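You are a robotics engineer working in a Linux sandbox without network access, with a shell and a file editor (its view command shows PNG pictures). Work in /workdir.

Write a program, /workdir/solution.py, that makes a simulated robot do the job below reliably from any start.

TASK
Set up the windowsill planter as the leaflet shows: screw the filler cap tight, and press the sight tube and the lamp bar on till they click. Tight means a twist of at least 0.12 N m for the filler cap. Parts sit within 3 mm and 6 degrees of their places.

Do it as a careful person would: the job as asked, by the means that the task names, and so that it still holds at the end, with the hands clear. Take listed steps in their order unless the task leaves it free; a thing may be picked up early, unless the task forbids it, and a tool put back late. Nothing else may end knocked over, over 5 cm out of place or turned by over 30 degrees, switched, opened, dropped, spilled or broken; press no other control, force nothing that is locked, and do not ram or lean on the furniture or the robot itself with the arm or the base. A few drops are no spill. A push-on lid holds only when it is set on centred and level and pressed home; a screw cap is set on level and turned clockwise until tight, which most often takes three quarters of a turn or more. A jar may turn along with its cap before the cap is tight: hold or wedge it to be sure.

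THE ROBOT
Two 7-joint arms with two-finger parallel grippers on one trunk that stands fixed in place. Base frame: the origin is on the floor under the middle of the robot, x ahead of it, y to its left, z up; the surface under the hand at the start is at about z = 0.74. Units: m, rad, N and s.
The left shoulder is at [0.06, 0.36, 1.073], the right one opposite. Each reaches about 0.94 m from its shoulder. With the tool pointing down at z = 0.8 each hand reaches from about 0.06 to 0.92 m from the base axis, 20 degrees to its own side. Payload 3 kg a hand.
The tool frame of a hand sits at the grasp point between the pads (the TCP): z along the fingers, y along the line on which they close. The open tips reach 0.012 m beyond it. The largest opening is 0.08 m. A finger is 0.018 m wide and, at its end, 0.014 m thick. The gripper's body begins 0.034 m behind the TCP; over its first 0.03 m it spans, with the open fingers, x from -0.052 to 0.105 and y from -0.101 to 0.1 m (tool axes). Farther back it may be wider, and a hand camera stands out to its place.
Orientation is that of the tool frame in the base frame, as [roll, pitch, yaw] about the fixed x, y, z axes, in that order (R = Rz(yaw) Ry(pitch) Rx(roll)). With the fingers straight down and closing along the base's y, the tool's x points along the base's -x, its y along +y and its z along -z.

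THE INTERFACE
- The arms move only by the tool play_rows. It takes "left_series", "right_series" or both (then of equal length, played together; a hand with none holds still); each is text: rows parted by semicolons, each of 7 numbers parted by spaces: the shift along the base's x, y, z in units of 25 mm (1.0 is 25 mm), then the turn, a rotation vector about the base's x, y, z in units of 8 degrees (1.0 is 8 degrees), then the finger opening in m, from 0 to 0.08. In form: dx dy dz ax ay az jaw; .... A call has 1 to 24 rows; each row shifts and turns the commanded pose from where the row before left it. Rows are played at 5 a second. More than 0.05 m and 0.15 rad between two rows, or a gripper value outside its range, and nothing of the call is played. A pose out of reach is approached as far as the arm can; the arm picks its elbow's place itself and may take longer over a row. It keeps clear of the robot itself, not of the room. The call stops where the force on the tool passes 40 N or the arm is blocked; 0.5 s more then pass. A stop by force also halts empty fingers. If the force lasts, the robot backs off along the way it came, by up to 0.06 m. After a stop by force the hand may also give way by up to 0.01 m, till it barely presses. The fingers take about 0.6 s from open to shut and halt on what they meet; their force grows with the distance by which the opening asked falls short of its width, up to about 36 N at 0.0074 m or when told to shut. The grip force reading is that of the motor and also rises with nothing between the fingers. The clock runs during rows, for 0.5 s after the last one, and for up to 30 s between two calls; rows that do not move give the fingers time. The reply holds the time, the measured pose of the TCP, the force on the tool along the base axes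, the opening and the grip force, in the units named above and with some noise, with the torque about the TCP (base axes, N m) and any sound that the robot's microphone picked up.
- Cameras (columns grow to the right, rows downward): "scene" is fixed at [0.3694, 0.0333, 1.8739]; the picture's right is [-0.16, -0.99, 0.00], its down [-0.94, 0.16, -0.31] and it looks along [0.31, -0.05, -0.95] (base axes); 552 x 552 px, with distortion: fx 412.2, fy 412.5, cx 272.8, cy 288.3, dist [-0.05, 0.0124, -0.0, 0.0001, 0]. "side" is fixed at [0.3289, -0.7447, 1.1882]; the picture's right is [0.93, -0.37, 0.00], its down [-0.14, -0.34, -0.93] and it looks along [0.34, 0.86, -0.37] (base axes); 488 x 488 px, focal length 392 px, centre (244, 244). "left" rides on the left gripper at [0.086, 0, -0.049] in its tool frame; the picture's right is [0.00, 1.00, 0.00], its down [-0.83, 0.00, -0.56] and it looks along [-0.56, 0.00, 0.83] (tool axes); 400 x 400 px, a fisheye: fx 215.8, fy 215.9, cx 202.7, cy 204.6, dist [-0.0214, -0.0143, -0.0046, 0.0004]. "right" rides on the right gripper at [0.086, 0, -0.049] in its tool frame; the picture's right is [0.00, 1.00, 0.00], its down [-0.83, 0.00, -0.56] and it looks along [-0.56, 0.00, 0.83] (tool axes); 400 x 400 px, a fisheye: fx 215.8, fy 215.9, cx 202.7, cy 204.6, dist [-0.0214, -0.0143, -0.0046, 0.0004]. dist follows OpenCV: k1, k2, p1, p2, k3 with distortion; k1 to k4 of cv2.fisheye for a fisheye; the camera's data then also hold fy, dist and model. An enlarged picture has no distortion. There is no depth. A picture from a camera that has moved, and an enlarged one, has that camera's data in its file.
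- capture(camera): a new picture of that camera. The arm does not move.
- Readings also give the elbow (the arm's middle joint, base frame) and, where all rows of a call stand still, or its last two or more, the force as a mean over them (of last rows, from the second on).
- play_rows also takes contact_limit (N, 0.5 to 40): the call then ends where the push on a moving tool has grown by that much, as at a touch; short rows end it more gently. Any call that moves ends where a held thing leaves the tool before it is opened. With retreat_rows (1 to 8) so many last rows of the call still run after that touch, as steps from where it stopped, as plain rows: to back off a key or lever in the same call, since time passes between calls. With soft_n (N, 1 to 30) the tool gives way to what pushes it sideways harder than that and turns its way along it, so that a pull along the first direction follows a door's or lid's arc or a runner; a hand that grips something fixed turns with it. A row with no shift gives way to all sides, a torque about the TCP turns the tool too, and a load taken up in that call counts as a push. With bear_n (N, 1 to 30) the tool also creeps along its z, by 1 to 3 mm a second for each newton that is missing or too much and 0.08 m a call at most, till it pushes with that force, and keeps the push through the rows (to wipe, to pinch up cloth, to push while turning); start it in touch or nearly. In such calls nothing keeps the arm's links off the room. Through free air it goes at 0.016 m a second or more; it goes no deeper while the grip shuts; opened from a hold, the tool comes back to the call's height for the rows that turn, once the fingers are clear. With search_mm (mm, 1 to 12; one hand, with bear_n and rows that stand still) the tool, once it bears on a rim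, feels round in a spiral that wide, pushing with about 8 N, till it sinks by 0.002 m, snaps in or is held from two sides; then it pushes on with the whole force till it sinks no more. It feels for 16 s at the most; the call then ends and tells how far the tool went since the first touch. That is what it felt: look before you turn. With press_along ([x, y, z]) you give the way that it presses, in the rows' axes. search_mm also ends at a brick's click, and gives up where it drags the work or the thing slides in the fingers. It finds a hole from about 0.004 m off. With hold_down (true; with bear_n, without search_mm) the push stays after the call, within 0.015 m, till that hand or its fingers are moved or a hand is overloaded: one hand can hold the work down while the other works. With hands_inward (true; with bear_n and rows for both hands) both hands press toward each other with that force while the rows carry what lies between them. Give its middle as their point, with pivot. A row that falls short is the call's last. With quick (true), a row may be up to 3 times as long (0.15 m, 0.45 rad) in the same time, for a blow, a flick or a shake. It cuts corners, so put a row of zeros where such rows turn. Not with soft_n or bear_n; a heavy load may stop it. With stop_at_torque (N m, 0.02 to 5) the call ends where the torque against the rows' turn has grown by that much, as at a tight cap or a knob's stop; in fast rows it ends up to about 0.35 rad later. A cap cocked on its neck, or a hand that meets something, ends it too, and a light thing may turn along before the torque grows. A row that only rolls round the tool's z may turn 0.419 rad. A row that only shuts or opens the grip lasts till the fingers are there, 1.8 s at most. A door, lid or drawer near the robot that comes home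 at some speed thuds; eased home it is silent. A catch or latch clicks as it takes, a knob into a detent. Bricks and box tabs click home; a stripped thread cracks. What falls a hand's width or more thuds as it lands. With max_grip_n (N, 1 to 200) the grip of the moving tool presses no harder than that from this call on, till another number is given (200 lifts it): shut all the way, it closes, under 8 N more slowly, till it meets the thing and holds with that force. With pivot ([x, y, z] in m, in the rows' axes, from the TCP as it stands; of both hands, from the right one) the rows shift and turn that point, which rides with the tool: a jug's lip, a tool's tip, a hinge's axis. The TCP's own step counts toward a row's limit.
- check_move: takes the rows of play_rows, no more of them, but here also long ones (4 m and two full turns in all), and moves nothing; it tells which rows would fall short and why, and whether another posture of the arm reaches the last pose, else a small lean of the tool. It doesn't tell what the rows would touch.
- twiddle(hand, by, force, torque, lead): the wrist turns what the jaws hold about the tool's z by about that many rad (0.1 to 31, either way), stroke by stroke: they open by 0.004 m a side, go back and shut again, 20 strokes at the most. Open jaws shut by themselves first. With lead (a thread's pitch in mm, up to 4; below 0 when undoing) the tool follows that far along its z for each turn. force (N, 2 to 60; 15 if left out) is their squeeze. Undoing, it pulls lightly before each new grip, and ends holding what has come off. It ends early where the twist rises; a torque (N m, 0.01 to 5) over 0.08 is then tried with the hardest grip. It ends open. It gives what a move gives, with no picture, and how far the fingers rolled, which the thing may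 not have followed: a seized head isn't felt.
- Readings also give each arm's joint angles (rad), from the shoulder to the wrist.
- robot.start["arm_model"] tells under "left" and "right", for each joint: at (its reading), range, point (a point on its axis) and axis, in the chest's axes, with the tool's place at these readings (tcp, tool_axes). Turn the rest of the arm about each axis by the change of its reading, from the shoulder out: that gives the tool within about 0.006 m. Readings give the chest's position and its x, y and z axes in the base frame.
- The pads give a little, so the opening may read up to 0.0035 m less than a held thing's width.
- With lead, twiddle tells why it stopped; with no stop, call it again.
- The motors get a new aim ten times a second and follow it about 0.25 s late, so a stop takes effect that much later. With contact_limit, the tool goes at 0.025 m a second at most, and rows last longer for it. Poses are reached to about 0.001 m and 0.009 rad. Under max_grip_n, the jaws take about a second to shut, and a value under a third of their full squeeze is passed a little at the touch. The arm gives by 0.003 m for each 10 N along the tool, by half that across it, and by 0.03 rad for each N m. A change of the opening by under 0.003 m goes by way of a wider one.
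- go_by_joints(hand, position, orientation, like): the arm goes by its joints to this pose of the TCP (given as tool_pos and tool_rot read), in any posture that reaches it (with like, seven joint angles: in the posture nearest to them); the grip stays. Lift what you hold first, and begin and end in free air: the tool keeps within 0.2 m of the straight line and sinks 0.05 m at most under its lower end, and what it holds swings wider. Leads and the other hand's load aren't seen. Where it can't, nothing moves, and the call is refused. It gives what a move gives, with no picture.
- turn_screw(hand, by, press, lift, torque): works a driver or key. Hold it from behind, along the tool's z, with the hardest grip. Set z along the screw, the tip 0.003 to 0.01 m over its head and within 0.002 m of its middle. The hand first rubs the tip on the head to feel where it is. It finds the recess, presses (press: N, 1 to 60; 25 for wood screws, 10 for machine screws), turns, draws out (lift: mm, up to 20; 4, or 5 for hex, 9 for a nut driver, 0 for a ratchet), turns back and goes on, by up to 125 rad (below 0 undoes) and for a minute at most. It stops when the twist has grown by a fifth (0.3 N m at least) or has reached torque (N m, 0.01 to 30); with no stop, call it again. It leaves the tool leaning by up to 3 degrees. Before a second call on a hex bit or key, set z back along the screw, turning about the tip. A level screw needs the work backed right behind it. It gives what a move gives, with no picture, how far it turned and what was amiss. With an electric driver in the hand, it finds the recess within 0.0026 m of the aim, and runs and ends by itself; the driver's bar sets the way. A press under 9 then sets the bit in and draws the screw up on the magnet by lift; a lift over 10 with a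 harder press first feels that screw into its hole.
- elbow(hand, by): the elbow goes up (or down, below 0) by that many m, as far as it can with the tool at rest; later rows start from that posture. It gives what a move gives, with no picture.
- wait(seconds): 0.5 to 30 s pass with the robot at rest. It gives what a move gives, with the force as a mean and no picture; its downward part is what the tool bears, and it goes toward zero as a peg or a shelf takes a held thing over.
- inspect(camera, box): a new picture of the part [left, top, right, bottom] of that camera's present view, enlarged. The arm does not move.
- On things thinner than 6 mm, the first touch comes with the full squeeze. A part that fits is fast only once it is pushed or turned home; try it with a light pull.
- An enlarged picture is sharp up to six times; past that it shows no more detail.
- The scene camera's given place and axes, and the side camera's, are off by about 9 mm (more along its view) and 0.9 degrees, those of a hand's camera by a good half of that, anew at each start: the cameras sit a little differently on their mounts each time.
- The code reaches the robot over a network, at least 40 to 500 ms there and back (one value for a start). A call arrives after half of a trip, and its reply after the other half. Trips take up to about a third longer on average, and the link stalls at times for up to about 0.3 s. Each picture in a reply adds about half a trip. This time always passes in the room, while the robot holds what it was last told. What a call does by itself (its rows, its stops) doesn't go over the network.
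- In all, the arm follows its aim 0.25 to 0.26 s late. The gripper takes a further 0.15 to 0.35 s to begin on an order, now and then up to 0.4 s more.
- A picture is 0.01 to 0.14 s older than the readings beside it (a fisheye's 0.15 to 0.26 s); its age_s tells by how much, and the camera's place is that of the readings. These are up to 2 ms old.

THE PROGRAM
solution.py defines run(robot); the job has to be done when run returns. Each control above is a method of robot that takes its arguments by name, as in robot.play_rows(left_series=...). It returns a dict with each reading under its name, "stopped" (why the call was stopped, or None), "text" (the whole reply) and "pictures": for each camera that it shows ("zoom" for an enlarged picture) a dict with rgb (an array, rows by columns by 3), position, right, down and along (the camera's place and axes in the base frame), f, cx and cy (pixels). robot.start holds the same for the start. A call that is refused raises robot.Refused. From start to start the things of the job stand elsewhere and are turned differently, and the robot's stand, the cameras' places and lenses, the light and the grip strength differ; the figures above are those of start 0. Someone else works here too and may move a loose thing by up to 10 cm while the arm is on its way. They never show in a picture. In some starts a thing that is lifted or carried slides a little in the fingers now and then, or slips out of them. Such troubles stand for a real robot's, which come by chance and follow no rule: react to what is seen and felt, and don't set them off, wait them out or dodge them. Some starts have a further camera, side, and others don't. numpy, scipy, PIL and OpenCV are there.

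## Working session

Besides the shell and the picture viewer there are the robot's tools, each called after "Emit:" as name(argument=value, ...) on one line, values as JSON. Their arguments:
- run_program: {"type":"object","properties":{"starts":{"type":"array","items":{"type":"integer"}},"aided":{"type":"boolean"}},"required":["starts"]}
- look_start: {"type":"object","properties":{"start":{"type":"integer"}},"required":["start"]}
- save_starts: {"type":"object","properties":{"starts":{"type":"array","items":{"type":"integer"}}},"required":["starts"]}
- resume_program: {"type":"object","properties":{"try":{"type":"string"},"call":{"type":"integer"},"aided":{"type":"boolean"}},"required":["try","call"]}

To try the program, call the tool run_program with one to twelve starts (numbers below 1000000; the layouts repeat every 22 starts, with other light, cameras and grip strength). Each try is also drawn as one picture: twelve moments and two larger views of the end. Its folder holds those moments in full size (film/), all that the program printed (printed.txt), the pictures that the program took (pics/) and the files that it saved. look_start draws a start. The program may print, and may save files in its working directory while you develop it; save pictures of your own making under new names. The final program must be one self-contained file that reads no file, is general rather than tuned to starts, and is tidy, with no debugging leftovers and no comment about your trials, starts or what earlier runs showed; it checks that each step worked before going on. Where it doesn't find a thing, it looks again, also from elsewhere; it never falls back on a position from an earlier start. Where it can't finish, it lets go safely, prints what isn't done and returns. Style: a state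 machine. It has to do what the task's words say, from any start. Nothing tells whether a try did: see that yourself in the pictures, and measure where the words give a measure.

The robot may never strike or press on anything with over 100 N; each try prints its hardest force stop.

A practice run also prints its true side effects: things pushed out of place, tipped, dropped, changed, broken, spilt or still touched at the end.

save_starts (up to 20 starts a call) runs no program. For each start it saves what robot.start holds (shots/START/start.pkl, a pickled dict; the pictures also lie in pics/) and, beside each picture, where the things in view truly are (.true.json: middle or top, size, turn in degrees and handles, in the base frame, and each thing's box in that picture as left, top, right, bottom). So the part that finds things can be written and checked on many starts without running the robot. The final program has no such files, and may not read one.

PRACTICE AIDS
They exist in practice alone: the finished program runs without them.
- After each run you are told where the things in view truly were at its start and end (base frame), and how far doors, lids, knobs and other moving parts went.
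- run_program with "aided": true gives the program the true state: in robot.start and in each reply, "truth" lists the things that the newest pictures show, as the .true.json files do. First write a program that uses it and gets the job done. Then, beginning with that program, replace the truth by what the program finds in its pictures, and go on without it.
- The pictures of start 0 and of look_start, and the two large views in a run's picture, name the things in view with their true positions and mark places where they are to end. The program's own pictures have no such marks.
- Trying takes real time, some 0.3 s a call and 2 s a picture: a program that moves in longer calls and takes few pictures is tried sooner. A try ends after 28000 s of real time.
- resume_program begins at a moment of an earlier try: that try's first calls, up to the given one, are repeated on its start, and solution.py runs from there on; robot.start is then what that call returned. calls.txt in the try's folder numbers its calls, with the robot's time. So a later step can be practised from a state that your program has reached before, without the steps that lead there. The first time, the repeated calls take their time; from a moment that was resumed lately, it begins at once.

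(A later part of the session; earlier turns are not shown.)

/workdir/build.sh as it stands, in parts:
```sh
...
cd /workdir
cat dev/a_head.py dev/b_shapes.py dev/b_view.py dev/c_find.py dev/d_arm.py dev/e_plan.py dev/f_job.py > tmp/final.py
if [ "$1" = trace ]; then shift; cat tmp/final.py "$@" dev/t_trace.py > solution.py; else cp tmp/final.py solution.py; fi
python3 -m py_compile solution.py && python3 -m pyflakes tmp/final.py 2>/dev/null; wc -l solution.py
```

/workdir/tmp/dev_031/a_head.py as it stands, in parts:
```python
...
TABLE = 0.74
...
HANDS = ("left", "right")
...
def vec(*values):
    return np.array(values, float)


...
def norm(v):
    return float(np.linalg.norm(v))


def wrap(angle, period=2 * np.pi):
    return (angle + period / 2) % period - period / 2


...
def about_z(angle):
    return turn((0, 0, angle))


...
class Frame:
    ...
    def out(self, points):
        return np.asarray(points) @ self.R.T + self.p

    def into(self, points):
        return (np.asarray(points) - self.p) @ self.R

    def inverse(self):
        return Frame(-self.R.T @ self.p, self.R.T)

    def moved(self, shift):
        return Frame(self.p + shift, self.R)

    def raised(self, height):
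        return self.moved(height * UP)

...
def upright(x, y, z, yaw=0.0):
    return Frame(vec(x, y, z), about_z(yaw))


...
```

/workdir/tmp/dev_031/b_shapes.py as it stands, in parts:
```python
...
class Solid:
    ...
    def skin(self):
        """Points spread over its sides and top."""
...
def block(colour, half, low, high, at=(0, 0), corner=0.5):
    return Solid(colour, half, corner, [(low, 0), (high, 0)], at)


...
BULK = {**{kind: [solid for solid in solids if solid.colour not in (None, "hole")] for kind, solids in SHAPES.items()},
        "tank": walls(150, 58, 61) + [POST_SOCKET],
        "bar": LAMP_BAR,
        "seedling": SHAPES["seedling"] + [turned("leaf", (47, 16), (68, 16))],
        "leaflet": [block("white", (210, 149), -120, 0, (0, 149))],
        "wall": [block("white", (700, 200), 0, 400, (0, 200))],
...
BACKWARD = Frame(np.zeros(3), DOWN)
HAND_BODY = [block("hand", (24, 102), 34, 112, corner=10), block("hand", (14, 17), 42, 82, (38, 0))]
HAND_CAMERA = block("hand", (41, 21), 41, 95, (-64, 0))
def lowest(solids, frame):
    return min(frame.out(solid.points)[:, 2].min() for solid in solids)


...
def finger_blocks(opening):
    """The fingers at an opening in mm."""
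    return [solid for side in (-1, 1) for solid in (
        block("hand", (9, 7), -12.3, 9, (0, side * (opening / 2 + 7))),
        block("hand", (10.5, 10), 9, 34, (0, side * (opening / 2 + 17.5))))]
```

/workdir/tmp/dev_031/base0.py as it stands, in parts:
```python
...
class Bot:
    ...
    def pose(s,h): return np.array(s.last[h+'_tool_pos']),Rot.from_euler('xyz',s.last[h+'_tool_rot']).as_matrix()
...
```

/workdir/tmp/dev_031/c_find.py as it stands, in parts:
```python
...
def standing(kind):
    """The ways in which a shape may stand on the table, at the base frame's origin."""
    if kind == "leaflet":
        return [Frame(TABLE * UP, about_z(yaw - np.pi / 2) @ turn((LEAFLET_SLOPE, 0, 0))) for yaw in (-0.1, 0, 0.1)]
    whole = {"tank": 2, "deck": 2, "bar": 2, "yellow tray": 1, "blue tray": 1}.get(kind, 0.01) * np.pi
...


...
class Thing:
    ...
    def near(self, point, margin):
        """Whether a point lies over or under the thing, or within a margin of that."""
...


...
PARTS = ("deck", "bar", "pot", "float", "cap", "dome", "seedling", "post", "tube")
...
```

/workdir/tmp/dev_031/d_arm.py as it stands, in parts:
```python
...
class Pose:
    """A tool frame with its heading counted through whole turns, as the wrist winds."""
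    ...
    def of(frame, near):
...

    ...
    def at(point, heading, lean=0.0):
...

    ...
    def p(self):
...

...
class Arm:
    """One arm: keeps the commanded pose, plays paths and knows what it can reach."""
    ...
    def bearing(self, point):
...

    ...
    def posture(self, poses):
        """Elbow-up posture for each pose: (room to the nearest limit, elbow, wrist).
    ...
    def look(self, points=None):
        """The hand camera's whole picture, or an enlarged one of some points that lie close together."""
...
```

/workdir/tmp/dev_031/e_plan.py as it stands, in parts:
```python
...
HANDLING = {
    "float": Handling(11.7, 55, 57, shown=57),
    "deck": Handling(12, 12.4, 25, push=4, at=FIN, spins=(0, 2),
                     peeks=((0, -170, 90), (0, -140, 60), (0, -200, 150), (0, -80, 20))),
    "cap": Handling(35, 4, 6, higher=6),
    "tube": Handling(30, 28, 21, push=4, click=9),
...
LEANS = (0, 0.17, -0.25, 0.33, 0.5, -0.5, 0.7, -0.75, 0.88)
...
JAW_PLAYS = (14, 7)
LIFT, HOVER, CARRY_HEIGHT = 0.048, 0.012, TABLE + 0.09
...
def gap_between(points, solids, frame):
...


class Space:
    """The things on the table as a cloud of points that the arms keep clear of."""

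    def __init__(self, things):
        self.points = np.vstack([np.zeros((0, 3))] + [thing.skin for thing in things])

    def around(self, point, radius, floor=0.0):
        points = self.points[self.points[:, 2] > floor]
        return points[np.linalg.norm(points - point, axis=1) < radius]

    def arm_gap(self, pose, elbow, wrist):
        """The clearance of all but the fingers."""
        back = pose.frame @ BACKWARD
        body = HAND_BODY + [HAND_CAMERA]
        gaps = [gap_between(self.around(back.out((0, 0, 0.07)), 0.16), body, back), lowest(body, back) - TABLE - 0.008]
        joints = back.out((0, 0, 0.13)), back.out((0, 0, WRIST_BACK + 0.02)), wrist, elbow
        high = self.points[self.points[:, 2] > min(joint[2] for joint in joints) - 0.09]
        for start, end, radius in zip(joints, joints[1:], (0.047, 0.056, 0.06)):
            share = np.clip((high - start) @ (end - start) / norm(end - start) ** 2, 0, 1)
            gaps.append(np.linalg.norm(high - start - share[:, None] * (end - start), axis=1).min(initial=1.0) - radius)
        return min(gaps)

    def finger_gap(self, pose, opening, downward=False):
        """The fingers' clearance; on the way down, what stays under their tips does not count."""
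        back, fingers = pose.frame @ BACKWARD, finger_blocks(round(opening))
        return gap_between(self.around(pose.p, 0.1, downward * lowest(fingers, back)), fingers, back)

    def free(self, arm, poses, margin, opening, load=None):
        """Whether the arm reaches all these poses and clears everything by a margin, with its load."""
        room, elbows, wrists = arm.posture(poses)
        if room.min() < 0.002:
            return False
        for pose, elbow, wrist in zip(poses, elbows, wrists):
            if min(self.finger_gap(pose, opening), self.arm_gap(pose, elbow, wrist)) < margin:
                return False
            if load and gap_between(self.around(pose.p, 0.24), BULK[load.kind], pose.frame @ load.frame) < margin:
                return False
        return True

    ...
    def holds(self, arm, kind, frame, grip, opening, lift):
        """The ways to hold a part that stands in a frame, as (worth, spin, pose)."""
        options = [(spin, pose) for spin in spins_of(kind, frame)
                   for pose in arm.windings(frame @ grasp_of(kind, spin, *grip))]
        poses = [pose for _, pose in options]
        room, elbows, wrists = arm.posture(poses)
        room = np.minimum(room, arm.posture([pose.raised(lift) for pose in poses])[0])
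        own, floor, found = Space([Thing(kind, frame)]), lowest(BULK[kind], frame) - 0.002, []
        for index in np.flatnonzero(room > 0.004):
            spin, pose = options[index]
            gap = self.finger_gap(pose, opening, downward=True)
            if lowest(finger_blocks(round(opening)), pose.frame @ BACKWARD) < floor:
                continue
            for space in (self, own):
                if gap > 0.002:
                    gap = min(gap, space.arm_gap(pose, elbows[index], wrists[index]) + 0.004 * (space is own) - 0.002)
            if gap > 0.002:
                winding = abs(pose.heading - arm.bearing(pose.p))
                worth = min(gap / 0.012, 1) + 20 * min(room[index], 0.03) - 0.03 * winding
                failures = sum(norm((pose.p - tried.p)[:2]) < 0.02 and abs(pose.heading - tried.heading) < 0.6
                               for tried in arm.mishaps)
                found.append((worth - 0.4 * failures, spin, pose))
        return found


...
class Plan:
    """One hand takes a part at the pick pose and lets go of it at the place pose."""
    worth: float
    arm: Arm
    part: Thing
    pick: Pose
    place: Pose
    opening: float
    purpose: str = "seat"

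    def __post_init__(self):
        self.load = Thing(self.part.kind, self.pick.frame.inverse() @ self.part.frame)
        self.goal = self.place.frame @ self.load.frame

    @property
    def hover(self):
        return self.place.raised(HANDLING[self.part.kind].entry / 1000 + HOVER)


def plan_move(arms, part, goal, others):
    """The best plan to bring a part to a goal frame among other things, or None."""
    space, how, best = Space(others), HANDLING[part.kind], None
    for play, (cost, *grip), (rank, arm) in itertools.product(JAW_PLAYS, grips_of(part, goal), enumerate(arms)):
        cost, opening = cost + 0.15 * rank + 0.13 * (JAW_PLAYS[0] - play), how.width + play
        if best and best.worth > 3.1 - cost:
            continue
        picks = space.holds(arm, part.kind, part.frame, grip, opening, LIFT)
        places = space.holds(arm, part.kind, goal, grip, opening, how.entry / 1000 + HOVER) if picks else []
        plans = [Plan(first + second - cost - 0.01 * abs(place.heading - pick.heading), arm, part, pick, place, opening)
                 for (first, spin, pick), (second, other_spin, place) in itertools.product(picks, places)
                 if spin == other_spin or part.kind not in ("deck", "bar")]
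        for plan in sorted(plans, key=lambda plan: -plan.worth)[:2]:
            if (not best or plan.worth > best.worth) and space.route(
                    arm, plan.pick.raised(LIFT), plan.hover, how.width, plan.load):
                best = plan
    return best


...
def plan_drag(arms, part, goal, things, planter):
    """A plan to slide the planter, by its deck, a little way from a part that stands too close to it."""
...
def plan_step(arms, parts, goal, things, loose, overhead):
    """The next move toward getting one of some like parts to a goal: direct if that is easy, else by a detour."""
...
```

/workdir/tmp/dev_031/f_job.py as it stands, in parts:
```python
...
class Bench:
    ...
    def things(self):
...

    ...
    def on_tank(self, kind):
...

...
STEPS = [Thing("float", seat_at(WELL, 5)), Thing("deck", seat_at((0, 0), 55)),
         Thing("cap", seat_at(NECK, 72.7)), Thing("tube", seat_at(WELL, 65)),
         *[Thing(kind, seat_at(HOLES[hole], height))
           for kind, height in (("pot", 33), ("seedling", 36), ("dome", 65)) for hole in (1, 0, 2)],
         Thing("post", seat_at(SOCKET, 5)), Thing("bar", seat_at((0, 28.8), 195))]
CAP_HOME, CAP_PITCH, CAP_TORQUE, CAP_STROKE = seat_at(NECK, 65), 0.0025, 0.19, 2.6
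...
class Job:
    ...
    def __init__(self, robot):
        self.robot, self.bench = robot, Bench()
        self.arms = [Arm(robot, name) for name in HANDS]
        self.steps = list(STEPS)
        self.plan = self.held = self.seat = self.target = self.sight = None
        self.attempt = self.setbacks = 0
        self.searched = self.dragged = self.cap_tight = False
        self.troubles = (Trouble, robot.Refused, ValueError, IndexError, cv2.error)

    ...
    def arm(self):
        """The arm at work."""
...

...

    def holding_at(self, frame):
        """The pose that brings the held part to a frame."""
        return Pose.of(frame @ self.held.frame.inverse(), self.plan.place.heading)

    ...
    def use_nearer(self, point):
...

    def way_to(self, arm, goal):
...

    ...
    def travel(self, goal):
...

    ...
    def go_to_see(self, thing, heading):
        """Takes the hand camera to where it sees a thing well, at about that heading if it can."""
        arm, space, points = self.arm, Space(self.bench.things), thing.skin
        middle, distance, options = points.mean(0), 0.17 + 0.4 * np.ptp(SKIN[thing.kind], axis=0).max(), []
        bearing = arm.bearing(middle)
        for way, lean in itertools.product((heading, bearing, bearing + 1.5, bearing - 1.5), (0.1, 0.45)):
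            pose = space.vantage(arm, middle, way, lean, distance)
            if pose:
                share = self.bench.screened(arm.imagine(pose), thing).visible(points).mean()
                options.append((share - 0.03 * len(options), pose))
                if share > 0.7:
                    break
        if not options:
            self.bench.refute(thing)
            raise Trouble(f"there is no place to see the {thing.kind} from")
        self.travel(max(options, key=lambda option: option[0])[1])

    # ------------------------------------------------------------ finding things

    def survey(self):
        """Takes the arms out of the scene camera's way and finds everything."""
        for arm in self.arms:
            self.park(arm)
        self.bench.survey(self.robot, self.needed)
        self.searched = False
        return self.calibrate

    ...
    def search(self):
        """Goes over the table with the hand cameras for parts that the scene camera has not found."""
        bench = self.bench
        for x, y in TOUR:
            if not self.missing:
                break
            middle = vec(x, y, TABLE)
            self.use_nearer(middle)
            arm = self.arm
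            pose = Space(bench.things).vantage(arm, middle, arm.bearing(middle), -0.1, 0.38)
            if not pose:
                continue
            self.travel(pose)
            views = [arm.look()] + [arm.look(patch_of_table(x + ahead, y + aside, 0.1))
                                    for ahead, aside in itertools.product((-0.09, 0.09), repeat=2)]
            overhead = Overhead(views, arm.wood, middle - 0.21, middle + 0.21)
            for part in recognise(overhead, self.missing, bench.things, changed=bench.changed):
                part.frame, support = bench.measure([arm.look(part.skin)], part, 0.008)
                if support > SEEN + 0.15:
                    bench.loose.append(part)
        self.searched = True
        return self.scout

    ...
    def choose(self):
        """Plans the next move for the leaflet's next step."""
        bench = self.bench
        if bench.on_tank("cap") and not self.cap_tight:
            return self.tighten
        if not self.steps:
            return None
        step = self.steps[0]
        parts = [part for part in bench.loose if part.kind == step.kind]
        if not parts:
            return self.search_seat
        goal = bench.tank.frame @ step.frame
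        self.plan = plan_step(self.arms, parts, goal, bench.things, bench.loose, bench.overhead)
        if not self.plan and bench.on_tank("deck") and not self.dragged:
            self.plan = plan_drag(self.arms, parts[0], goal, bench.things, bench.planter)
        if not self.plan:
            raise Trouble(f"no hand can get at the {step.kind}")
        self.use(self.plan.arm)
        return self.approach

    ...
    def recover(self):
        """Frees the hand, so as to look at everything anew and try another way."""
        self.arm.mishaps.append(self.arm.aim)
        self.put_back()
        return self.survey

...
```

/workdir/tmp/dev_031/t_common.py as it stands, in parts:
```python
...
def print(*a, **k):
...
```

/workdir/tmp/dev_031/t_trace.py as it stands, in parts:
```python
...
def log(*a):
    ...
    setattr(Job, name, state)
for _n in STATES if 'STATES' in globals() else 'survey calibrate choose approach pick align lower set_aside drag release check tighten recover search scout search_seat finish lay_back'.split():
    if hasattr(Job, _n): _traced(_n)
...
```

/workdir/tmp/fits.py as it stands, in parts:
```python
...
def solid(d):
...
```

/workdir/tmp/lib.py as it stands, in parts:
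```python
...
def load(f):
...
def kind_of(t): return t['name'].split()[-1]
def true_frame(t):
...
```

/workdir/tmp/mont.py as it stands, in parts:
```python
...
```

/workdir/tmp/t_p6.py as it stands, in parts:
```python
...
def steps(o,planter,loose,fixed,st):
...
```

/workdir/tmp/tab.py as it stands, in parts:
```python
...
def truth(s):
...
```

```bash
cd /workdir; export OMP_NUM_THREADS=1; cat > tmp/mc.py <<'E'
exec(open('/workdir/tmp/lib.py').read())
class Rb: pass
def lean_of(p): return -np.arcsin((about_z(-p.heading)@p.frame.R)[0,2])
BODY_SKIN=np.vstack([s.skin() for s in HAND_BODY+[HAND_CAMERA]]+[s.points for s in HAND_BODY+[HAND_CAMERA]])
def true_gap(pose,opening,things):
    back=pose.frame@BACKWARD; F=finger_blocks(round(opening)); pts=back.out(np.vstack([BODY_SKIN]+[s.skin() for s in F]+[s.points for s in F])); out=[]
    for t in things:
        if t.kind in('leaflet','wall') or norm(t.frame.p-pose.p)<.4:
            sk=t.skin
            if t.kind=='leaflet': sk=np.vstack([sk,t.frame.out([(x,y,0) for x in(-.21,.21) for y in np.arange(0,.3,.002)])])
            out.append((min(gap_between(sk,F+HAND_BODY+[HAND_CAMERA],back),gap_between(pts,BULK[t.kind],t.frame) if t.kind in('leaflet','wall') else 1),t.kind))
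    return min(out)
def world(s):
    T=[Thing(kind_of(t),true_frame(t)) for t in tab.truth(s)]; g=lambda k:[t for t in T if t.kind==k][0].frame; b=g('bar'); nom=vec(.662,-.246,0)+.05*np.round((b.p-vec(.662,-.246,0))/.05)*(1,1,0)
    if s==6: nom=vec(.712,-.296,0)
    ty=lambda f,d: upright(*(f.p+about_z(wrap(f.yaw,np.pi))@vec(*d,0))[:2],TABLE,wrap(f.yaw,np.pi))
    return T,[Thing('leaflet',standing('leaflet')[1].moved(nom+(.185,.381,0))),Thing('blue tray',ty(b,(.005,.063))),Thing('yellow tray',ty(g('deck'),(0,-.057))),Thing('wall',upright(nom[0]+.375,0,TABLE,-np.pi/2)),Thing('wall',upright(.6,nom[1]+.381+.735,TABLE))],b.p
CLOSER=hasattr(Job,'look_closer')
def trial(s,seed):
    r=np.random.default_rng(1000*s+seed); rb=Rb(); rb.start=pickle.load(open(f'shots/{s}/start.pkl','rb')); arms=[Arm(rb,h) for h in HANDS]
    P0,F0,b=world(s); tank0=[t for t in P0 if t.kind=='tank'][0]; A=about_z(r.normal(0,.012))*(1+r.normal(0,.01))-np.eye(3); N=lambda sd:r.normal(0,sd,3)*(1,1,0)
    real={}; 
    for t in P0+F0:
        u=Thing(t.kind,t.frame.moved((A@(t.frame.p-tank0.frame.p))*(1,1,0)+N(.0007 if t is tank0 else .0015 if t in P0 else .003 if 'tray' in t.kind else .005))); real[u]=t
    T=list(real); tank=[t for t in T if t.kind=='tank'][0]; loose=[t for t in T if t.kind in PARTS]
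    T0=[Thing(t.kind,t.frame) for t in T if 'tray' in t.kind]; O=Rb(); O.bare=lambda p:p[:,1].min()>b[1]-.08 and not any(t.near(p.mean(0),.03) for t in T0)
    def see(part):
        for t in loose:
            if t is part or (norm(t.frame.p-part.frame.p)<.2 and r.random()<.5): t.frame=real[t].frame.moved(N(.0012 if t is part else .002))
    see([t for t in loose if t.kind=='post'][0]); out=[]; dragged=False
    for step in STEPS:
      k=step.kind; st=CAP_HOME if 0 else step.frame; bad=0; looked=False
      for n in range(12):
        goal=tank.frame@st; parts=[t for t in loose if t.kind==k]; P=plan_step(arms,parts,goal,T,loose,O)
        if not P and CLOSER and not looked:
            looked=True; out.append('look-'+k[:3]); [see(p) for p in parts]; continue
        if not P and not dragged and k not in('float','deck'):
            pl=[t for t in T if t is tank or (t.kind in PARTS and t not in loose)]; D=plan_drag(arms,parts[0],goal,T,pl)
            if D:
                sh=D.goal.p-D.part.frame.p; out.append('DRAG%.0f'%(norm(sh)*1000)); dragged=True
                for t in pl: t.frame=t.frame.moved(sh); real[t].frame=real[t].frame.moved(sh)
                continue
        if not P:
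            bad+=1; looked=False; out.append('NONE-'+k[:3])
            if bad>(2 if CLOSER else 0): return out+['FAIL']
            continue
        a=P.arm; part=P.part
        if a is not arms[0]: arms.reverse()
        see(part); Q=plan_move([a],part,P.goal,[t for t in T if t is not part])
        if not Q: out.append('less-'+part.kind[:3]); continue
        pick=Pose.of(real[part].frame.moved(N(.0008))@Q.load.frame.inverse(),Q.pick.heading); rest=[real[t] for t in T if t is not part]
        g1,g2=min(true_gap(pick.raised(h),Q.opening,rest) for h in(0,.01,.025)),true_gap(Q.place,Q.opening,rest)
        tag='%s%s%+.2f%s(%.1f)'%(part.kind[:3],a.name[0].upper(),lean_of(Q.pick),'n'*(Q.opening-HANDLING[part.kind].width<10),Q.worth)
        if g1[0]<.0003: out.append('HIT:%s/%s'%(tag,g1[1][:4])); a.mishaps.append(pick); continue
        if min(g1,g2)[0]<.003 or Q.worth<1.6 or P.purpose!='seat': out.append(tag+('[%s %.1f]'%(min(g1,g2)[1][:4],1000*min(g1,g2)[0]))*int(min(g1,g2)[0]<.005)+'>'*(P.purpose!='seat'))
        part.frame=real[part].frame=tank.frame@CAP_HOME if k=='cap' and P.purpose=='seat' else Q.goal
        if P.purpose=='seat': loose.remove(part); break
      else: return out+['FAIL']
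    return out
if __name__=='__main__':
  for s in map(int,sys.argv[2:]):
    for seed in range(*map(int,sys.argv[1].split(':'))):
        t0=time.time(); o=trial(s,seed); print(s,seed,'%.0fs'%(time.time()-t0),' '.join(o),flush=True)
E
(timeout 560 python3 tmp/mc.py 0:3 0 1 2 3 4 5 6 7 8 9 10 11 > tmp/p1.txt 2>&1 &  timeout 560 python3 tmp/mc.py 0:3 12 13 14 15 16 17 18 19 20 21 > tmp/p2.txt 2>&1; wait); cat tmp/p1.txt tmp/p2.txt | awk 'NF>3' | cut -c1-220
```

```text
0 0 24s capL+0.17(2.7)[leaf 1.9] potL-0.00(3.1)[deck 1.1] potL+0.17(2.9)[deck 1.5] potL+0.17(2.9)[deck 1.2] seeL-0.00(3.2)[pot 1.2] seeL+0.33(2.6)[pot 1.8] seeL-0.00(3.2)[pot 1.2] posR+0.17(2.9)> domR-0.75(1.9)> barR-0.0
0 1 20s capL+0.17(2.8)[leaf 1.7] potL-0.00(3.1)[deck 1.1] potL+0.17(2.9)[deck 1.5] potL+0.17(2.9)[deck 1.2] seeL-0.00(3.2)[pot 1.2] seeL+0.33(2.6)[pot 1.8] seeL-0.00(3.2)[pot 1.2] posR+0.17(2.9)> domR+0.88(1.7)> barR-0.0
0 2 13s capL+0.17(2.9)[leaf 2.5] potL-0.00(3.1)[deck 1.1] potL+0.17(2.9)[deck 1.5] potL+0.17(2.9)[deck 1.2] seeL-0.00(3.2)[pot 1.2] seeL+0.33(2.6)[pot 1.8] seeL-0.00(3.2)[pot 1.2] posR+0.17(2.9)> barR-0.00(3.1)>
1 0 13s potL-0.00(3.1)[deck 1.1] potL+0.17(2.9)[deck 1.5] potL-0.00(3.2)[deck 1.1] seeL-0.00(3.2)[pot 1.2] seeL-0.00(3.2)[pot 1.2] seeR-0.00(3.2)[pot 1.2]
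1 1 10s potL-0.00(3.1)[deck 1.1] potL+0.17(2.9)[deck 1.5] potL-0.00(3.2)[deck 1.1] seeL-0.00(3.2)[pot 1.2] seeL-0.00(3.2)[pot 1.2] seeR-0.00(3.2)[pot 1.2]
1 2 12s potL-0.00(3.1)[deck 1.1] potL+0.17(2.9)[deck 1.5] potL-0.00(3.2)[deck 1.1] seeL-0.00(3.2)[pot 1.2] seeL-0.00(3.2)[pot 1.2] seeR-0.00(3.2)[pot 1.2]
2 0 9s potL-0.00(3.1)[deck 1.1] potL+0.17(2.9)[deck 1.5] potL-0.00(3.2)[deck 1.1] seeL-0.00(3.2)[pot 1.2] seeL-0.00(3.2)[pot 1.2] seeR-0.00(3.1)[pot 1.2]
2 1 9s potL-0.00(3.1)[deck 1.1] potL+0.17(2.9)[deck 1.5] potL-0.00(3.2)[deck 1.1] seeL-0.00(3.2)[pot 1.2] seeL-0.00(3.2)[pot 1.2] seeR-0.00(3.1)[pot 1.2]
2 2 8s potL-0.00(3.1)[deck 1.1] potL+0.17(2.9)[deck 1.5] potL-0.00(3.2)[deck 1.1] seeL-0.00(3.2)[pot 1.2] seeL-0.00(3.2)[pot 1.2] seeR-0.00(3.1)[pot 1.2]
3 0 7s potL-0.00(3.1)[deck 1.1] potL+0.17(2.8)[deck 1.5] potL-0.00(3.2)[deck 1.1] seeL-0.00(3.2)[pot 1.2] seeL-0.00(3.2)[pot 1.2] seeL-0.00(3.2)[pot 1.2]
3 1 7s potL-0.00(3.1)[deck 1.1] potL+0.33(2.8)[deck 1.5] potL-0.00(3.2)[deck 1.1] seeL-0.00(3.2)[pot 1.2] seeL-0.00(3.2)[pot 1.2] seeL-0.00(3.2)[pot 1.2]
3 2 9s potL-0.00(3.1)[deck 1.1] potL+0.33(2.8)[deck 1.5] potL-0.00(3.2)[deck 1.1] seeL-0.00(3.2)[pot 1.2] seeL-0.00(3.2)[pot 1.2] seeL-0.00(3.2)[pot 1.2]
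4 0 12s potL-0.00(3.1)[deck 1.1] potL+0.17(3.0)[deck 1.5] potL-0.00(3.2)[deck 1.1] seeR-0.25(2.5)[pot 1.5] seeR-0.00(3.2)[pot 1.2] seeL-0.00(3.2)[pot 1.2]
4 1 11s potL-0.00(3.1)[deck 1.1] potL+0.17(3.0)[deck 1.5] potL-0.00(3.2)[deck 1.1] seeR+0.33(2.3)[pot 1.9] seeR-0.00(3.2)[pot 1.2] seeL-0.00(3.2)[pot 1.2]
4 2 11s potL-0.00(3.1)[deck 1.1] potL+0.17(3.0)[deck 1.5] potL-0.00(3.2)[deck 1.1] seeR-0.25(2.5)[pot 1.5] seeR-0.00(3.2)[pot 1.2] seeL-0.00(3.2)[pot 1.2]
5 0 11s potL-0.00(3.1)[deck 1.1] potL+0.17(2.9)[deck 1.5] potL-0.00(3.2)[deck 1.1] seeL-0.00(3.2)[pot 1.2] seeR-0.00(3.2)[pot 1.2] seeR-0.00(3.2)[pot 1.2]
5 1 10s potL-0.00(3.1)[deck 1.1] potL+0.17(2.9)[deck 1.5] potL-0.00(3.2)[deck 1.1] seeL-0.00(3.2)[pot 1.2] seeR-0.00(3.2)[pot 1.2] seeR-0.00(3.2)[pot 1.2]
5 2 9s potL-0.00(3.1)[deck 1.1] potL+0.17(2.9)[deck 1.5] potL-0.00(3.2)[deck 1.1] seeL-0.00(3.2)[pot 1.2] seeR-0.00(3.2)[pot 1.2] seeR-0.00(3.2)[pot 1.2]
6 0 11s potL-0.00(3.1)[deck 1.1] potL+0.17(2.9)[deck 1.5] potL+0.33(2.7)[deck 1.6] seeL-0.00(3.2)[pot 1.2] seeL-0.00(3.2)[pot 1.2] seeL+0.50(2.2)[pot 1.3]
6 1 10s potL-0.00(3.1)[deck 1.1] potL+0.17(2.9)[deck 1.5] potL+0.33(2.7)[deck 1.6] seeL-0.00(3.2)[pot 1.2] seeL-0.00(3.2)[pot 1.2] seeL+0.50(2.2)[pot 1.3]
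6 2 11s potL-0.00(3.1)[deck 1.1] potL+0.17(2.9)[deck 1.5] potL+0.33(2.7)[deck 1.6] seeL-0.00(3.2)[pot 1.2] seeL-0.00(3.2)[pot 1.2] seeL+0.50(2.2)[pot 1.3]
7 0 10s potL-0.00(3.1)[deck 1.1] potL-0.25(2.9)[deck 1.2] potL-0.00(3.2)[deck 1.1] seeR+0.17(2.9)[pot 1.7] seeR-0.00(3.2)[pot 1.2] seeR-0.00(3.2)[pot 1.2]
7 1 9s potL-0.00(3.1)[deck 1.1] potL-0.25(2.9)[deck 1.2] potL-0.00(3.2)[deck 1.1] seeR+0.17(2.9)[pot 1.7] seeR-0.00(3.2)[pot 1.2] seeR-0.00(3.2)[pot 1.2]
7 2 9s potL-0.00(3.1)[deck 1.1] potL-0.25(2.9)[deck 1.2] potL-0.00(3.2)[deck 1.1] seeR+0.17(2.9)[pot 1.7] seeR-0.00(3.2)[pot 1.2] seeR-0.00(3.2)[pot 1.2]
8 0 14s potL-0.00(3.1)[deck 1.1] potL+0.17(3.0)[deck 1.5] potL-0.00(3.2)[deck 1.1] seeL-0.00(3.2)[pot 1.2] seeL-0.00(3.2)[pot 1.2] posR-0.00(3.1)> seeR-0.25(2.9)[pot 1.5]
8 1 13s potL-0.00(3.1)[deck 1.1] potL+0.17(3.0)[deck 1.5] potL-0.00(3.2)[deck 1.1] seeL-0.00(3.2)[pot 1.2] seeL-0.00(3.2)[pot 1.2] posR-0.00(3.1)> seeR+0.17(2.9)[pot 1.6]
8 2 13s potL-0.00(3.1)[deck 1.1] potL+0.17(3.0)[deck 1.5] potL-0.00(3.2)[deck 1.1] seeL-0.00(3.2)[pot 1.2] seeL-0.00(3.2)[pot 1.2] posR-0.00(3.1)> seeR+0.17(2.9)[pot 1.6]
9 0 15s potL-0.00(3.1)[deck 1.1] potL+0.17(2.9)[deck 1.5] potL-0.00(3.2)[deck 1.1] seeL-0.00(3.2)[pot 1.2] seeL-0.00(3.2)[pot 1.2] posR-0.00(3.0)> seeR+0.88(1.7)[pot 1.4]
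9 1 19s potL-0.00(3.1)[deck 1.1] potL+0.17(2.9)[deck 1.5] potL-0.00(3.2)[deck 1.1] seeL-0.00(3.2)[pot 1.2] seeL-0.00(3.2)[pot 1.2] posR-0.00(3.0)> seeR-0.50(2.2)[pot 1.3]
9 2 18s potL-0.00(3.1)[deck 1.1] potL+0.17(3.0)[deck 1.5] potL-0.00(3.2)[deck 1.1] seeL-0.00(3.2)[pot 1.2] seeL-0.00(3.2)[pot 1.2] posR-0.00(3.1)> seeR-0.50(1.8)[pot 1.3]
10 0 9s potL-0.00(3.1)[deck 1.1] potL+0.17(2.9)[deck 1.5] potL-0.00(3.2)[deck 1.1] seeL-0.00(3.2)[pot 1.2] seeR-0.00(3.2)[pot 1.2] seeR+0.17(2.9)[pot 1.6]
10 1 12s potL-0.00(3.1)[deck 1.1] potL+0.17(2.9)[deck 1.5] potL-0.00(3.2)[deck 1.1] seeL-0.00(3.2)[pot 1.2] seeR-0.00(3.2)[pot 1.2] seeR+0.17(2.9)[pot 1.6]
10 2 12s potL-0.00(3.1)[deck 1.1] potL+0.17(2.9)[deck 1.5] potL-0.00(3.2)[deck 1.1] seeL-0.00(3.2)[pot 1.2] seeR-0.00(3.2)[pot 1.2] seeR+0.17(2.9)[pot 1.6]
11 0 16s capL+0.70(1.6)[yell 1.5] potL-0.00(3.1)[deck 1.1] potL+0.17(3.0)[deck 1.5] potL-0.00(3.2)[deck 1.1] seeL-0.00(3.2)[pot 1.2] seeL+0.33(2.5)[pot 1.6] seeR-0.00(3.2)[pot 1.2]
11 1 20s capL+0.70(1.1)[yell 1.6] potL-0.00(3.1)[deck 1.1] potL+0.17(3.0)[deck 1.5] potL-0.00(3.2)[deck 1.1] seeL-0.00(3.2)[pot 1.2] seeL+0.33(2.5)[pot 1.6] seeR-0.00(3.2)[pot 1.2]
11 2 17s capL+0.70(1.6)[yell 1.7] potL-0.00(3.1)[deck 1.1] potL+0.17(3.0)[deck 1.5] potL-0.00(3.2)[deck 1.1] seeL-0.00(3.2)[pot 1.2] seeL+0.33(2.6)[pot 1.6] seeR-0.00(3.2)[pot 1.2]
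12 0 8s potR-0.00(3.1)[deck 1.1] potL+0.33(2.7)[deck 1.5] potL-0.00(3.2)[deck 1.1] seeL-0.00(3.0)[pot 1.2] seeR-0.00(3.2)[pot 1.2] seeR-0.00(3.2)[pot 1.2]
12 1 9s potR-0.00(3.1)[deck 1.1] potL+0.33(2.7)[deck 1.5] potL-0.00(3.2)[deck 1.1] seeL-0.00(3.1)[pot 1.2] seeR-0.00(3.2)[pot 1.2] seeR-0.00(3.2)[pot 1.2]
12 2 9s potR-0.00(3.1)[deck 1.1] potL+0.33(2.7)[deck 1.5] potL-0.00(3.2)[deck 1.1] seeL-0.00(3.1)[pot 1.2] seeR-0.00(3.2)[pot 1.2] seeR-0.00(3.2)[pot 1.2]
13 0 9s capL+0.17(2.8)[leaf 1.6] potL-0.00(3.1)[deck 1.1] potL+0.17(3.0)[deck 1.5] potL-0.00(3.2)[deck 1.1] seeL-0.00(3.2)[pot 1.2] seeR-0.00(3.2)[pot 1.2] seeR-0.00(3.2)[pot 1.2]
13 1 9s capL+0.17(2.8)[leaf 0.5] potL-0.00(3.1)[deck 1.1] potL+0.17(3.0)[deck 1.5] potL-0.00(3.2)[deck 1.1] seeL-0.00(3.2)[pot 1.2] seeR-0.00(3.2)[pot 1.2] seeR-0.00(3.2)[pot 1.2]
13 2 67s HIT:capL+0.17(2.5)/leaf HIT:capL+0.17(2.0)/leaf HIT:capL+0.17(1.7)/leaf HIT:capL+0.17(1.6)/leaf HIT:capL-0.00(1.6)/leaf tubL+0.17(2.9)> HIT:capL+0.17(2.2)/leaf HIT:capL+0.17(1.7)/leaf capL+0.33(1.6) potL-0.00(3.
14 0 26s DRAG18 potL-0.00(3.1)[deck 1.1] potL+0.17(2.9)[deck 1.5] seeL-0.00(2.6)[pot 4.8]> potL-0.00(3.2)[deck 1.1] seeL-0.00(3.2)[pot 1.2] seeL-0.00(3.2)[pot 1.2] seeL-0.00(3.2)[pot 1.2]
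14 1 28s DRAG18 potL-0.00(3.1)[deck 1.1] potL+0.17(2.9)[deck 1.5] seeL-0.00(2.7)> potL-0.00(3.2)[deck 1.1] seeL-0.00(3.2)[pot 1.2] seeL-0.00(3.2)[pot 1.2] seeL-0.00(3.2)[pot 1.2]
14 2 32s DRAG18 potL-0.00(3.1)[deck 1.1] potL+0.17(2.9)[deck 1.5] less-pot seeL-0.00(2.4)[pot 4.9]> potL-0.00(3.2)[deck 1.1] seeL-0.00(3.2)[pot 1.2] seeL-0.00(3.2)[pot 1.2] seeL-0.00(3.2)[pot 1.2]
15 0 19s potL-0.00(3.1)[deck 1.1] potL+0.17(3.0)[deck 1.5] potL-0.00(3.2)[deck 1.1] seeL-0.00(3.1)[pot 1.2] seeR-0.00(3.2)[pot 1.2] posR+0.17(3.0)> seeR-0.25(2.7)[pot 1.8]
15 1 20s potL-0.00(3.1)[deck 1.1] potL+0.17(3.0)[deck 1.5] potL-0.00(3.2)[deck 1.1] seeL-0.00(3.1)[pot 1.2] seeR-0.00(3.2)[pot 1.2] posR+0.17(3.0)> seeR+0.33(2.7)[pot 1.4]
15 2 18s potL-0.00(3.1)[deck 1.1] potL+0.17(3.0)[deck 1.5] potL-0.00(3.2)[deck 1.1] seeL-0.00(3.1)[pot 1.2] seeR-0.00(3.2)[pot 1.2] posR-0.00(3.1)> seeR+0.33(2.7)[pot 1.4]
16 0 11s potL-0.00(3.1)[deck 1.1] potL+0.17(2.9)[deck 1.5] potL+0.70(1.9)[leaf 3.4]> potL-0.00(3.2)[deck 1.1] seeL-0.00(3.2)[pot 1.2] seeL-0.00(3.2)[pot 1.2] seeR+0.17(2.9)[pot 1.6]
16 1 10s potL-0.00(3.1)[deck 1.1] potL+0.17(3.0)[deck 1.5] potL+0.88(1.8)> potL+0.00(3.2)[deck 1.1] seeL-0.00(3.2)[pot 1.2] seeL-0.00(3.2)[pot 1.2] seeR+0.17(2.9)[pot 1.6]
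16 2 11s potL-0.00(3.1)[deck 1.1] potL+0.17(3.0)[deck 1.5] potL+0.88(1.8)> potL+0.00(3.2)[deck 1.1] seeL-0.00(3.2)[pot 1.2] seeL-0.00(3.2)[pot 1.2] seeR+0.17(2.9)[pot 1.6]
17 0 32s seeL-0.25(2.8)> less-cap DRAG18 potL-0.00(3.1)[deck 1.1] potL+0.17(2.9)[deck 1.5] potL-0.00(3.2)[deck 1.1] seeR-0.00(3.2)[pot 1.2] seeR-0.00(3.1)[pot 1.2] seeR+0.00(3.2)[pot 1.2] less-dom posR-0.00(2.9)>
17 1 34s seeL+0.33(2.8)> potL-0.00(3.1)[deck 1.1] potL+0.17(3.0)[deck 1.5] potL-0.00(3.2)[deck 1.1] seeR-0.00(3.2)[pot 1.2] seeL-0.00(3.1)[pot 1.2] seeL+0.00(3.2)[pot 1.2] posR-0.00(2.9)>
17 2 43s seeL+0.33(2.8)> capL+0.17(1.3) potL-0.00(3.1)[deck 1.1] potL+0.17(3.0)[deck 1.5] potL-0.00(3.2)[deck 1.1] seeR-0.00(3.2)[pot 1.2] seeL-0.00(3.2)[pot 1.2] seeL-0.00(3.2)[pot 1.2] posR+0.17(2.9)>
18 0 14s potL-0.00(3.1)[deck 1.1] potL+0.17(3.0)[deck 1.5] potL-0.00(3.2)[deck 1.1] seeL-0.00(3.2)[pot 1.2] seeL-0.00(2.9)[pot 1.2] seeR-0.00(3.2)[pot 1.2]
18 1 13s potL-0.00(3.1)[deck 1.1] potL+0.17(3.0)[deck 1.5] potL-0.00(3.2)[deck 1.1] seeL-0.00(3.2)[pot 1.2] seeL-0.00(3.0)[pot 1.2] seeR-0.00(3.2)[pot 1.2]
18 2 12s potL-0.00(3.1)[deck 1.1] potL+0.17(3.0)[deck 1.5] potL-0.00(3.2)[deck 1.1] seeL-0.00(3.2)[pot 1.2] seeL-0.00(2.9)[pot 1.2] seeR-0.00(3.2)[pot 1.2]
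19 0 13s potL+0.17(3.0)[deck 1.3] potL+0.17(2.9)[deck 1.5] potL-0.00(3.2)[deck 1.1] seeL-0.00(3.2)[pot 1.2] seeL-0.00(3.2)[pot 1.2] seeL-0.00(3.2)[pot 1.2] posR-0.00(3.1)>
19 1 13s potL-0.00(2.9)[deck 1.1] potL+0.17(2.9)[deck 1.5] potL-0.00(3.2)[deck 1.1] seeL-0.00(3.2)[pot 1.2] seeL-0.00(3.2)[pot 1.2] seeL-0.00(3.2)[pot 1.2] posR-0.00(3.1)>
19 2 14s potL-0.00(2.9)[deck 1.1] potL+0.17(2.9)[deck 1.5] potL-0.00(3.2)[deck 1.1] seeL-0.00(3.2)[pot 1.2] seeL-0.00(3.2)[pot 1.2] seeL-0.00(3.2)[pot 1.2] posR-0.00(3.1)>
20 0 24s potL-0.00(3.1)[deck 1.1] potL+0.17(2.9)[deck 1.5] potL+0.17(2.9)[deck 1.2] seeL-0.00(3.2)[pot 1.2] seeL+0.33(2.6)[pot 1.9] seeR-0.25(2.8)[pot 1.5] posR+0.17(2.9)>
20 1 23s potL-0.00(3.1)[deck 1.1] potL+0.17(2.9)[deck 1.5] potL+0.17(2.9)[deck 1.2] seeL-0.00(3.2)[pot 1.2] seeL+0.33(2.6)[pot 1.9] seeR-0.25(2.9)[pot 1.5] posR+0.17(2.9)>
20 2 23s potL-0.00(3.1)[deck 1.1] potL+0.17(2.9)[deck 1.5] potL+0.17(2.9)[deck 1.2] seeL-0.00(3.2)[pot 1.2] seeL+0.33(2.6)[pot 1.9] seeR-0.25(2.8)[pot 1.5] posR+0.17(2.9)>
```

```bash
cd /workdir; export OMP_NUM_THREADS=1; python3 - <<'E'
import sys; sys.path.insert(0,'/workdir/tmp'); from ed import *
sub('b_shapes.py','''"leaflet": [block("white", (210, 149), -120, 0, (0, 149))],''','''"leaflet": [block("white", (210, 149), -120, 0, (0, 149)), block("white", (210, 20), -1, 0, (0, 20))],''')
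sub('e_plan.py','''    """The things on the table as a cloud of points that the arms keep clear of."""

    def __init__(self, things):
        self.points = np.vstack([np.zeros((0, 3))] + [thing.skin for thing in things])
''','''    """The things on the table as a cloud of points that the arms keep clear of."""

    def __init__(self, things):
        self.points = np.vstack([np.zeros((0, 3))] + [thing.skin for thing in things])
        self.slabs = [thing for thing in things if thing.kind in ("leaflet", "wall")]
''')
sub('e_plan.py','''    def arm_gap(self, pose, elbow, wrist):
        """The clearance of all but the fingers."""
        back = pose.frame @ BACKWARD
        body = HAND_BODY + [HAND_CAMERA]
        gaps = [gap_between(self.around(back.out((0, 0, 0.07)), 0.16), body, back), lowest(body, back) - TABLE - 0.008]
''','''    def gap(self, points, solids, frame):
        """The clearance of some solids from some points, and of their corners from the large flat things."""
        corners = frame.out(np.vstack([solid.points[::2] for solid in solids]))
        return min([gap_between(points, solids, frame)]
                   + [gap_between(corners, BULK[slab.kind][:1], slab.frame) for slab in self.slabs])

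    def arm_gap(self, pose, elbow, wrist):
        """The clearance of all but the fingers."""
        back = pose.frame @ BACKWARD
        body = HAND_BODY + [HAND_CAMERA]
        gaps = [self.gap(self.around(back.out((0, 0, 0.07)), 0.16), body, back), lowest(body, back) - TABLE - 0.008]
''')
sub('e_plan.py','''        return gap_between(self.around(pose.p, 0.1, downward''','''        return self.gap(self.around(pose.p, 0.1, downward''')
sub('e_plan.py','''            if load and gap_between(self.around(pose.p, 0.24)''','''            if load and self.gap(self.around(pose.p, 0.24)''')
sub('e_plan.py','''        if room.min() < 0.002:''','''        if room.min() < 0:''')
sub('e_plan.py','''np.flatnonzero(room > 0.004)''','''np.flatnonzero(room > 0.001)''')
sub('e_plan.py','''                worth = min(gap / 0.012, 1) + 20 * min(room[index], 0.03) - 0.03 * winding
                failures = sum(norm((pose.p - tried.p)[:2]) < 0.02 and abs(pose.heading - tried.heading) < 0.6
                               for tried in arm.mishaps)
                found.append((worth - 0.4 * failures, spin, pose))''','''                worth = 1 + 0.6 * np.log(min(gap / 0.012, 1)) + 20 * min(room[index], 0.03) - 0.03 * winding
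                failures = sum(np.exp(-3 * norm(pose.frame.R - tried.frame.R))
                               for tried in arm.mishaps if norm((pose.p - tried.p)[:2]) < 0.02)
                found.append((worth - 0.6 * failures, spin, pose))''')
sub('e_plan.py','''0.13 * (JAW_PLAYS[0] - play)''','''0.05 * (JAW_PLAYS[0] - play)''')
sub('f_job.py','''            if pose:
                share = self.bench''','''            if pose and self.way_to(arm, pose):
                share = self.bench''')
sub('f_job.py','''        self.searched = self.dragged = self.cap_tight = False''','''        self.searched = self.looked_closer = self.dragged = self.cap_tight = False''')
sub('f_job.py','''        self.searched = False
        return self.calibrate''','''        self.searched = self.looked_closer = False
        return self.calibrate''')
sub('f_job.py','''        bench = self.bench
        for part in sorted(bench.loose, key=lambda part: part.kind != "post"):
            if part.doubtful or part.kind == "post":
                self.use_nearer(part.frame.p)
                self.go_to_see(part, self.arm.bearing(part.frame.p))
                (bench.examine if part.doubtful else bench.refresh)(self.arm.look(), part)
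        return self.search if self.missing and not self.searched else self.choose
''','''        for part in sorted(self.bench.loose, key=lambda part: part.kind != "post"):
            if part.doubtful or part.kind == "post":
                self.visit(part)
        return self.search if self.missing and not self.searched else self.choose

    def look_closer(self):
        """Measures from near by the parts that no hand seems to get at."""
        for part in self.candidates:
            self.visit(part)
        self.looked_closer = True
        return self.choose
''')
sub('f_job.py','''        self.travel(max(options, key=lambda option: option[0])[1])
''','''        self.travel(max(options, key=lambda option: option[0])[1])

    def visit(self, part):
        """Measures a loose part with the nearer hand's camera."""
        self.use_nearer(part.frame.p)
        self.go_to_see(part, self.arm.bearing(part.frame.p))
        (self.bench.examine if part.doubtful else self.bench.refresh)(self.arm.look(), part)
''')
sub('f_job.py','''    def holding_at(self, frame):''','''    @property
    def candidates(self):
        """The loose parts that would do for the next step."""
        return [part for part in self.bench.loose if part.kind == self.steps[0].kind]

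    def holding_at(self, frame):''')
sub('f_job.py','''        step = self.steps[0]
        parts = [part for part in bench.loose if part.kind == step.kind]
''','''        step, parts = self.steps[0], self.candidates
''')
sub('f_job.py','''        if not self.plan and bench.on_tank("deck") and not self.dragged:''','''        if not self.plan and not self.looked_closer:
            return self.look_closer
        if not self.plan and bench.on_tank("deck") and not self.dragged:''')
sub('f_job.py','''        self.arm.mishaps.append(self.arm.aim)
''','''        unpicked = self.plan and self.plan.part in self.bench.loose
        self.arm.mishaps.append(self.plan.pick if unpicked else self.arm.aim)
''')
sub('t_trace.py','''finish lay_back''','''finish lay_back look_closer''')
s=open('/workdir/tmp/mc.py').read()
s=s.replace("true_gap(Q.place,Q.opening,rest)","true_gap(Q.place,Q.opening,[t for t in rest if not(t.kind in('deck','pot') and P.purpose=='seat' and k in('pot','seedling'))])")
open('/workdir/tmp/mc.py','w').write(s)
E
./build.sh; (timeout 500 python3 tmp/mc.py 0:4 0 11 13 9 16 > tmp/p1.txt 2>&1 &  timeout 500 python3 tmp/mc.py 0:4 14 17 20 > tmp/p2.txt 2>&1; wait); cat tmp/p1.txt tmp/p2.txt | cut -c1-220
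```

```text
1981 solution.py
0 0 30s posR+0.17(2.9)> barR-0.00(3.1)>
0 1 23s posR+0.17(2.9)> barR-0.00(3.1)>
0 2 24s posR+0.17(2.9)> barR-0.00(3.1)>
0 3 30s posR+0.17(2.9)> barR-0.00(3.1)>
11 0 18s capL+0.70(1.6)[yell 1.5]
11 1 23s capL+0.70(1.0)[yell 1.5]
11 2 19s capL+0.70(1.6)[yell 1.7]
11 3 53s HIT:capL+0.50(1.7)/leaf HIT:capL+0.33(1.8)/leaf capL+0.70(1.5)[yell 1.5]
13 0 14s capL+0.17(2.5)[leaf 1.6]
13 1 16s 
13 2 10s 
13 3 13s capL+0.17(2.5)[leaf 0.7]
9 0 21s posR-0.00(3.1)>
9 1 24s posR-0.00(3.1)>
9 2 19s posR-0.00(3.1)>
9 3 22s domR-0.00(3.2)> posR-0.00(3.1)>
16 0 16s potL+0.70(1.9)[leaf 3.4]>
16 1 13s potL+0.88(1.8)>
16 2 13s potL+0.88(1.8)>
16 3 13s potL+0.88(1.2)>
14 0 56s look-cap DRAG18 seeL-0.00n(2.4)>
14 1 46s look-cap DRAG18 potL+0.33n(1.4)[tank 2.9]
14 2 57s look-cap DRAG18 HIT:potL-0.25(1.9)/tank potL+0.33n(1.5)[tank 0.6]
14 3 63s look-cap DRAG18 HIT:potL-0.25(2.1)/tank potL+0.33(1.7)[tank 1.8]
17 0 40s seeL-0.25(2.8)> capL+0.17(1.4) posR-0.00(2.9)>
17 1 53s seeL+0.33(2.8)> capL+0.17(0.9) posR-0.00(3.0)>
17 2 34s seeL+0.33(2.8)> less-dom posR-0.00(2.9)>
17 3 55s seeL+0.33(2.8)> capL+0.17(1.5) posR-0.00(3.0)>
20 0 21s posR+0.17(2.9)>
20 1 21s posR+0.17(2.9)>
20 2 23s posR+0.17(2.9)>
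20 3 22s posR+0.17(2.9)>
```

```bash
cd /workdir; export OMP_NUM_THREADS=1; cat > tmp/r5.py <<'E'
__name__='x'; exec(open('/workdir/tmp/mc.py').read())
s=14; P0,F0,b=world(s); rb=Rb(); rb.start=pickle.load(open(f'shots/{s}/start.pkl','rb')); arms=[Arm(rb,h) for h in HANDS]
tank=[t for t in P0 if t.kind=='tank'][0]
for t in P0: print(t.kind,1000*tank.frame.into(t.frame.p)[:2],t.frame.p[:2])
tank.frame=tank.frame.moved(vec(-.018,0,0))
T=[t for t in P0+F0 if t.kind not in('float','deck','cap','tube')]+[Thing(st.kind,tank.frame@st.frame) for st in STEPS[:4]]
for pot in [t for t in T if t.kind=='pot']:
  print('pot',pot.frame.p); rest=[t for t in T if t is not pot]; S=Space(rest)
  if norm(pot.frame.p-tank.frame.p)>.2: continue
  for play in JAW_PLAYS:
    for lean in LEANS:
        H=S.holds(arms[0],'pot',pot.frame,(lean,0),46.7+play,LIFT)
        if H:
            w,sp,po=max(H,key=lambda h:h[0]); r,e,wr=arms[0].posture([po]); print(play,lean,len(H),'w %.2f h %.2f'%(w,po.heading),'f %.1f a %.1f'%(1000*S.finger_gap(po,46.7+play,True),1000*S.arm_gap(po,e[0],wr[0])),[(round(1000*g,1),k) for g,k in (true_gap(po.raised(h),46.7+play,rest) for h in (0,.01,.025))])
E
timeout 300 python3 tmp/r5.py | sed 's/np.float64//g'
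```

```text
tank [0. 0.] [0.74 0.04]
float [  38.  -179.4] [ 0.56 -0.  ]
deck [-386.    13.6] [0.76 0.42]
pot [   3.  -106.4] [0.64 0.03]
seedling [  66.  -105.4] [ 0.64 -0.03]
dome [ 60.  139.6] [ 0.88 -0.03]
pot [-145.  -176.4] [0.57 0.18]
seedling [ 129.  -162.4] [ 0.58 -0.09]
dome [ 208.  -242.4] [ 0.5  -0.17]
pot [-231.   -57.4] [0.69 0.27]
seedling [140.  -99.4] [ 0.65 -0.1 ]
dome [261.   23.6] [ 0.77 -0.23]
post [355.  142.6] [ 0.89 -0.32]
tube [-168.  -262.4] [0.48 0.2 ]
cap [-144.   118.6] [0.86 0.18]
bar [381.   17.6] [ 0.76 -0.35]
pot [0.64 0.03 0.74]
7 0.33 1 w 0.50 h -3.56 f 2.3 a 13.7 [((2.3), 'tank'), ((4.6), 'tank'), ((3.5), 'deck')]
pot [0.57 0.18 0.74]
pot [0.69 0.27 0.74]
```

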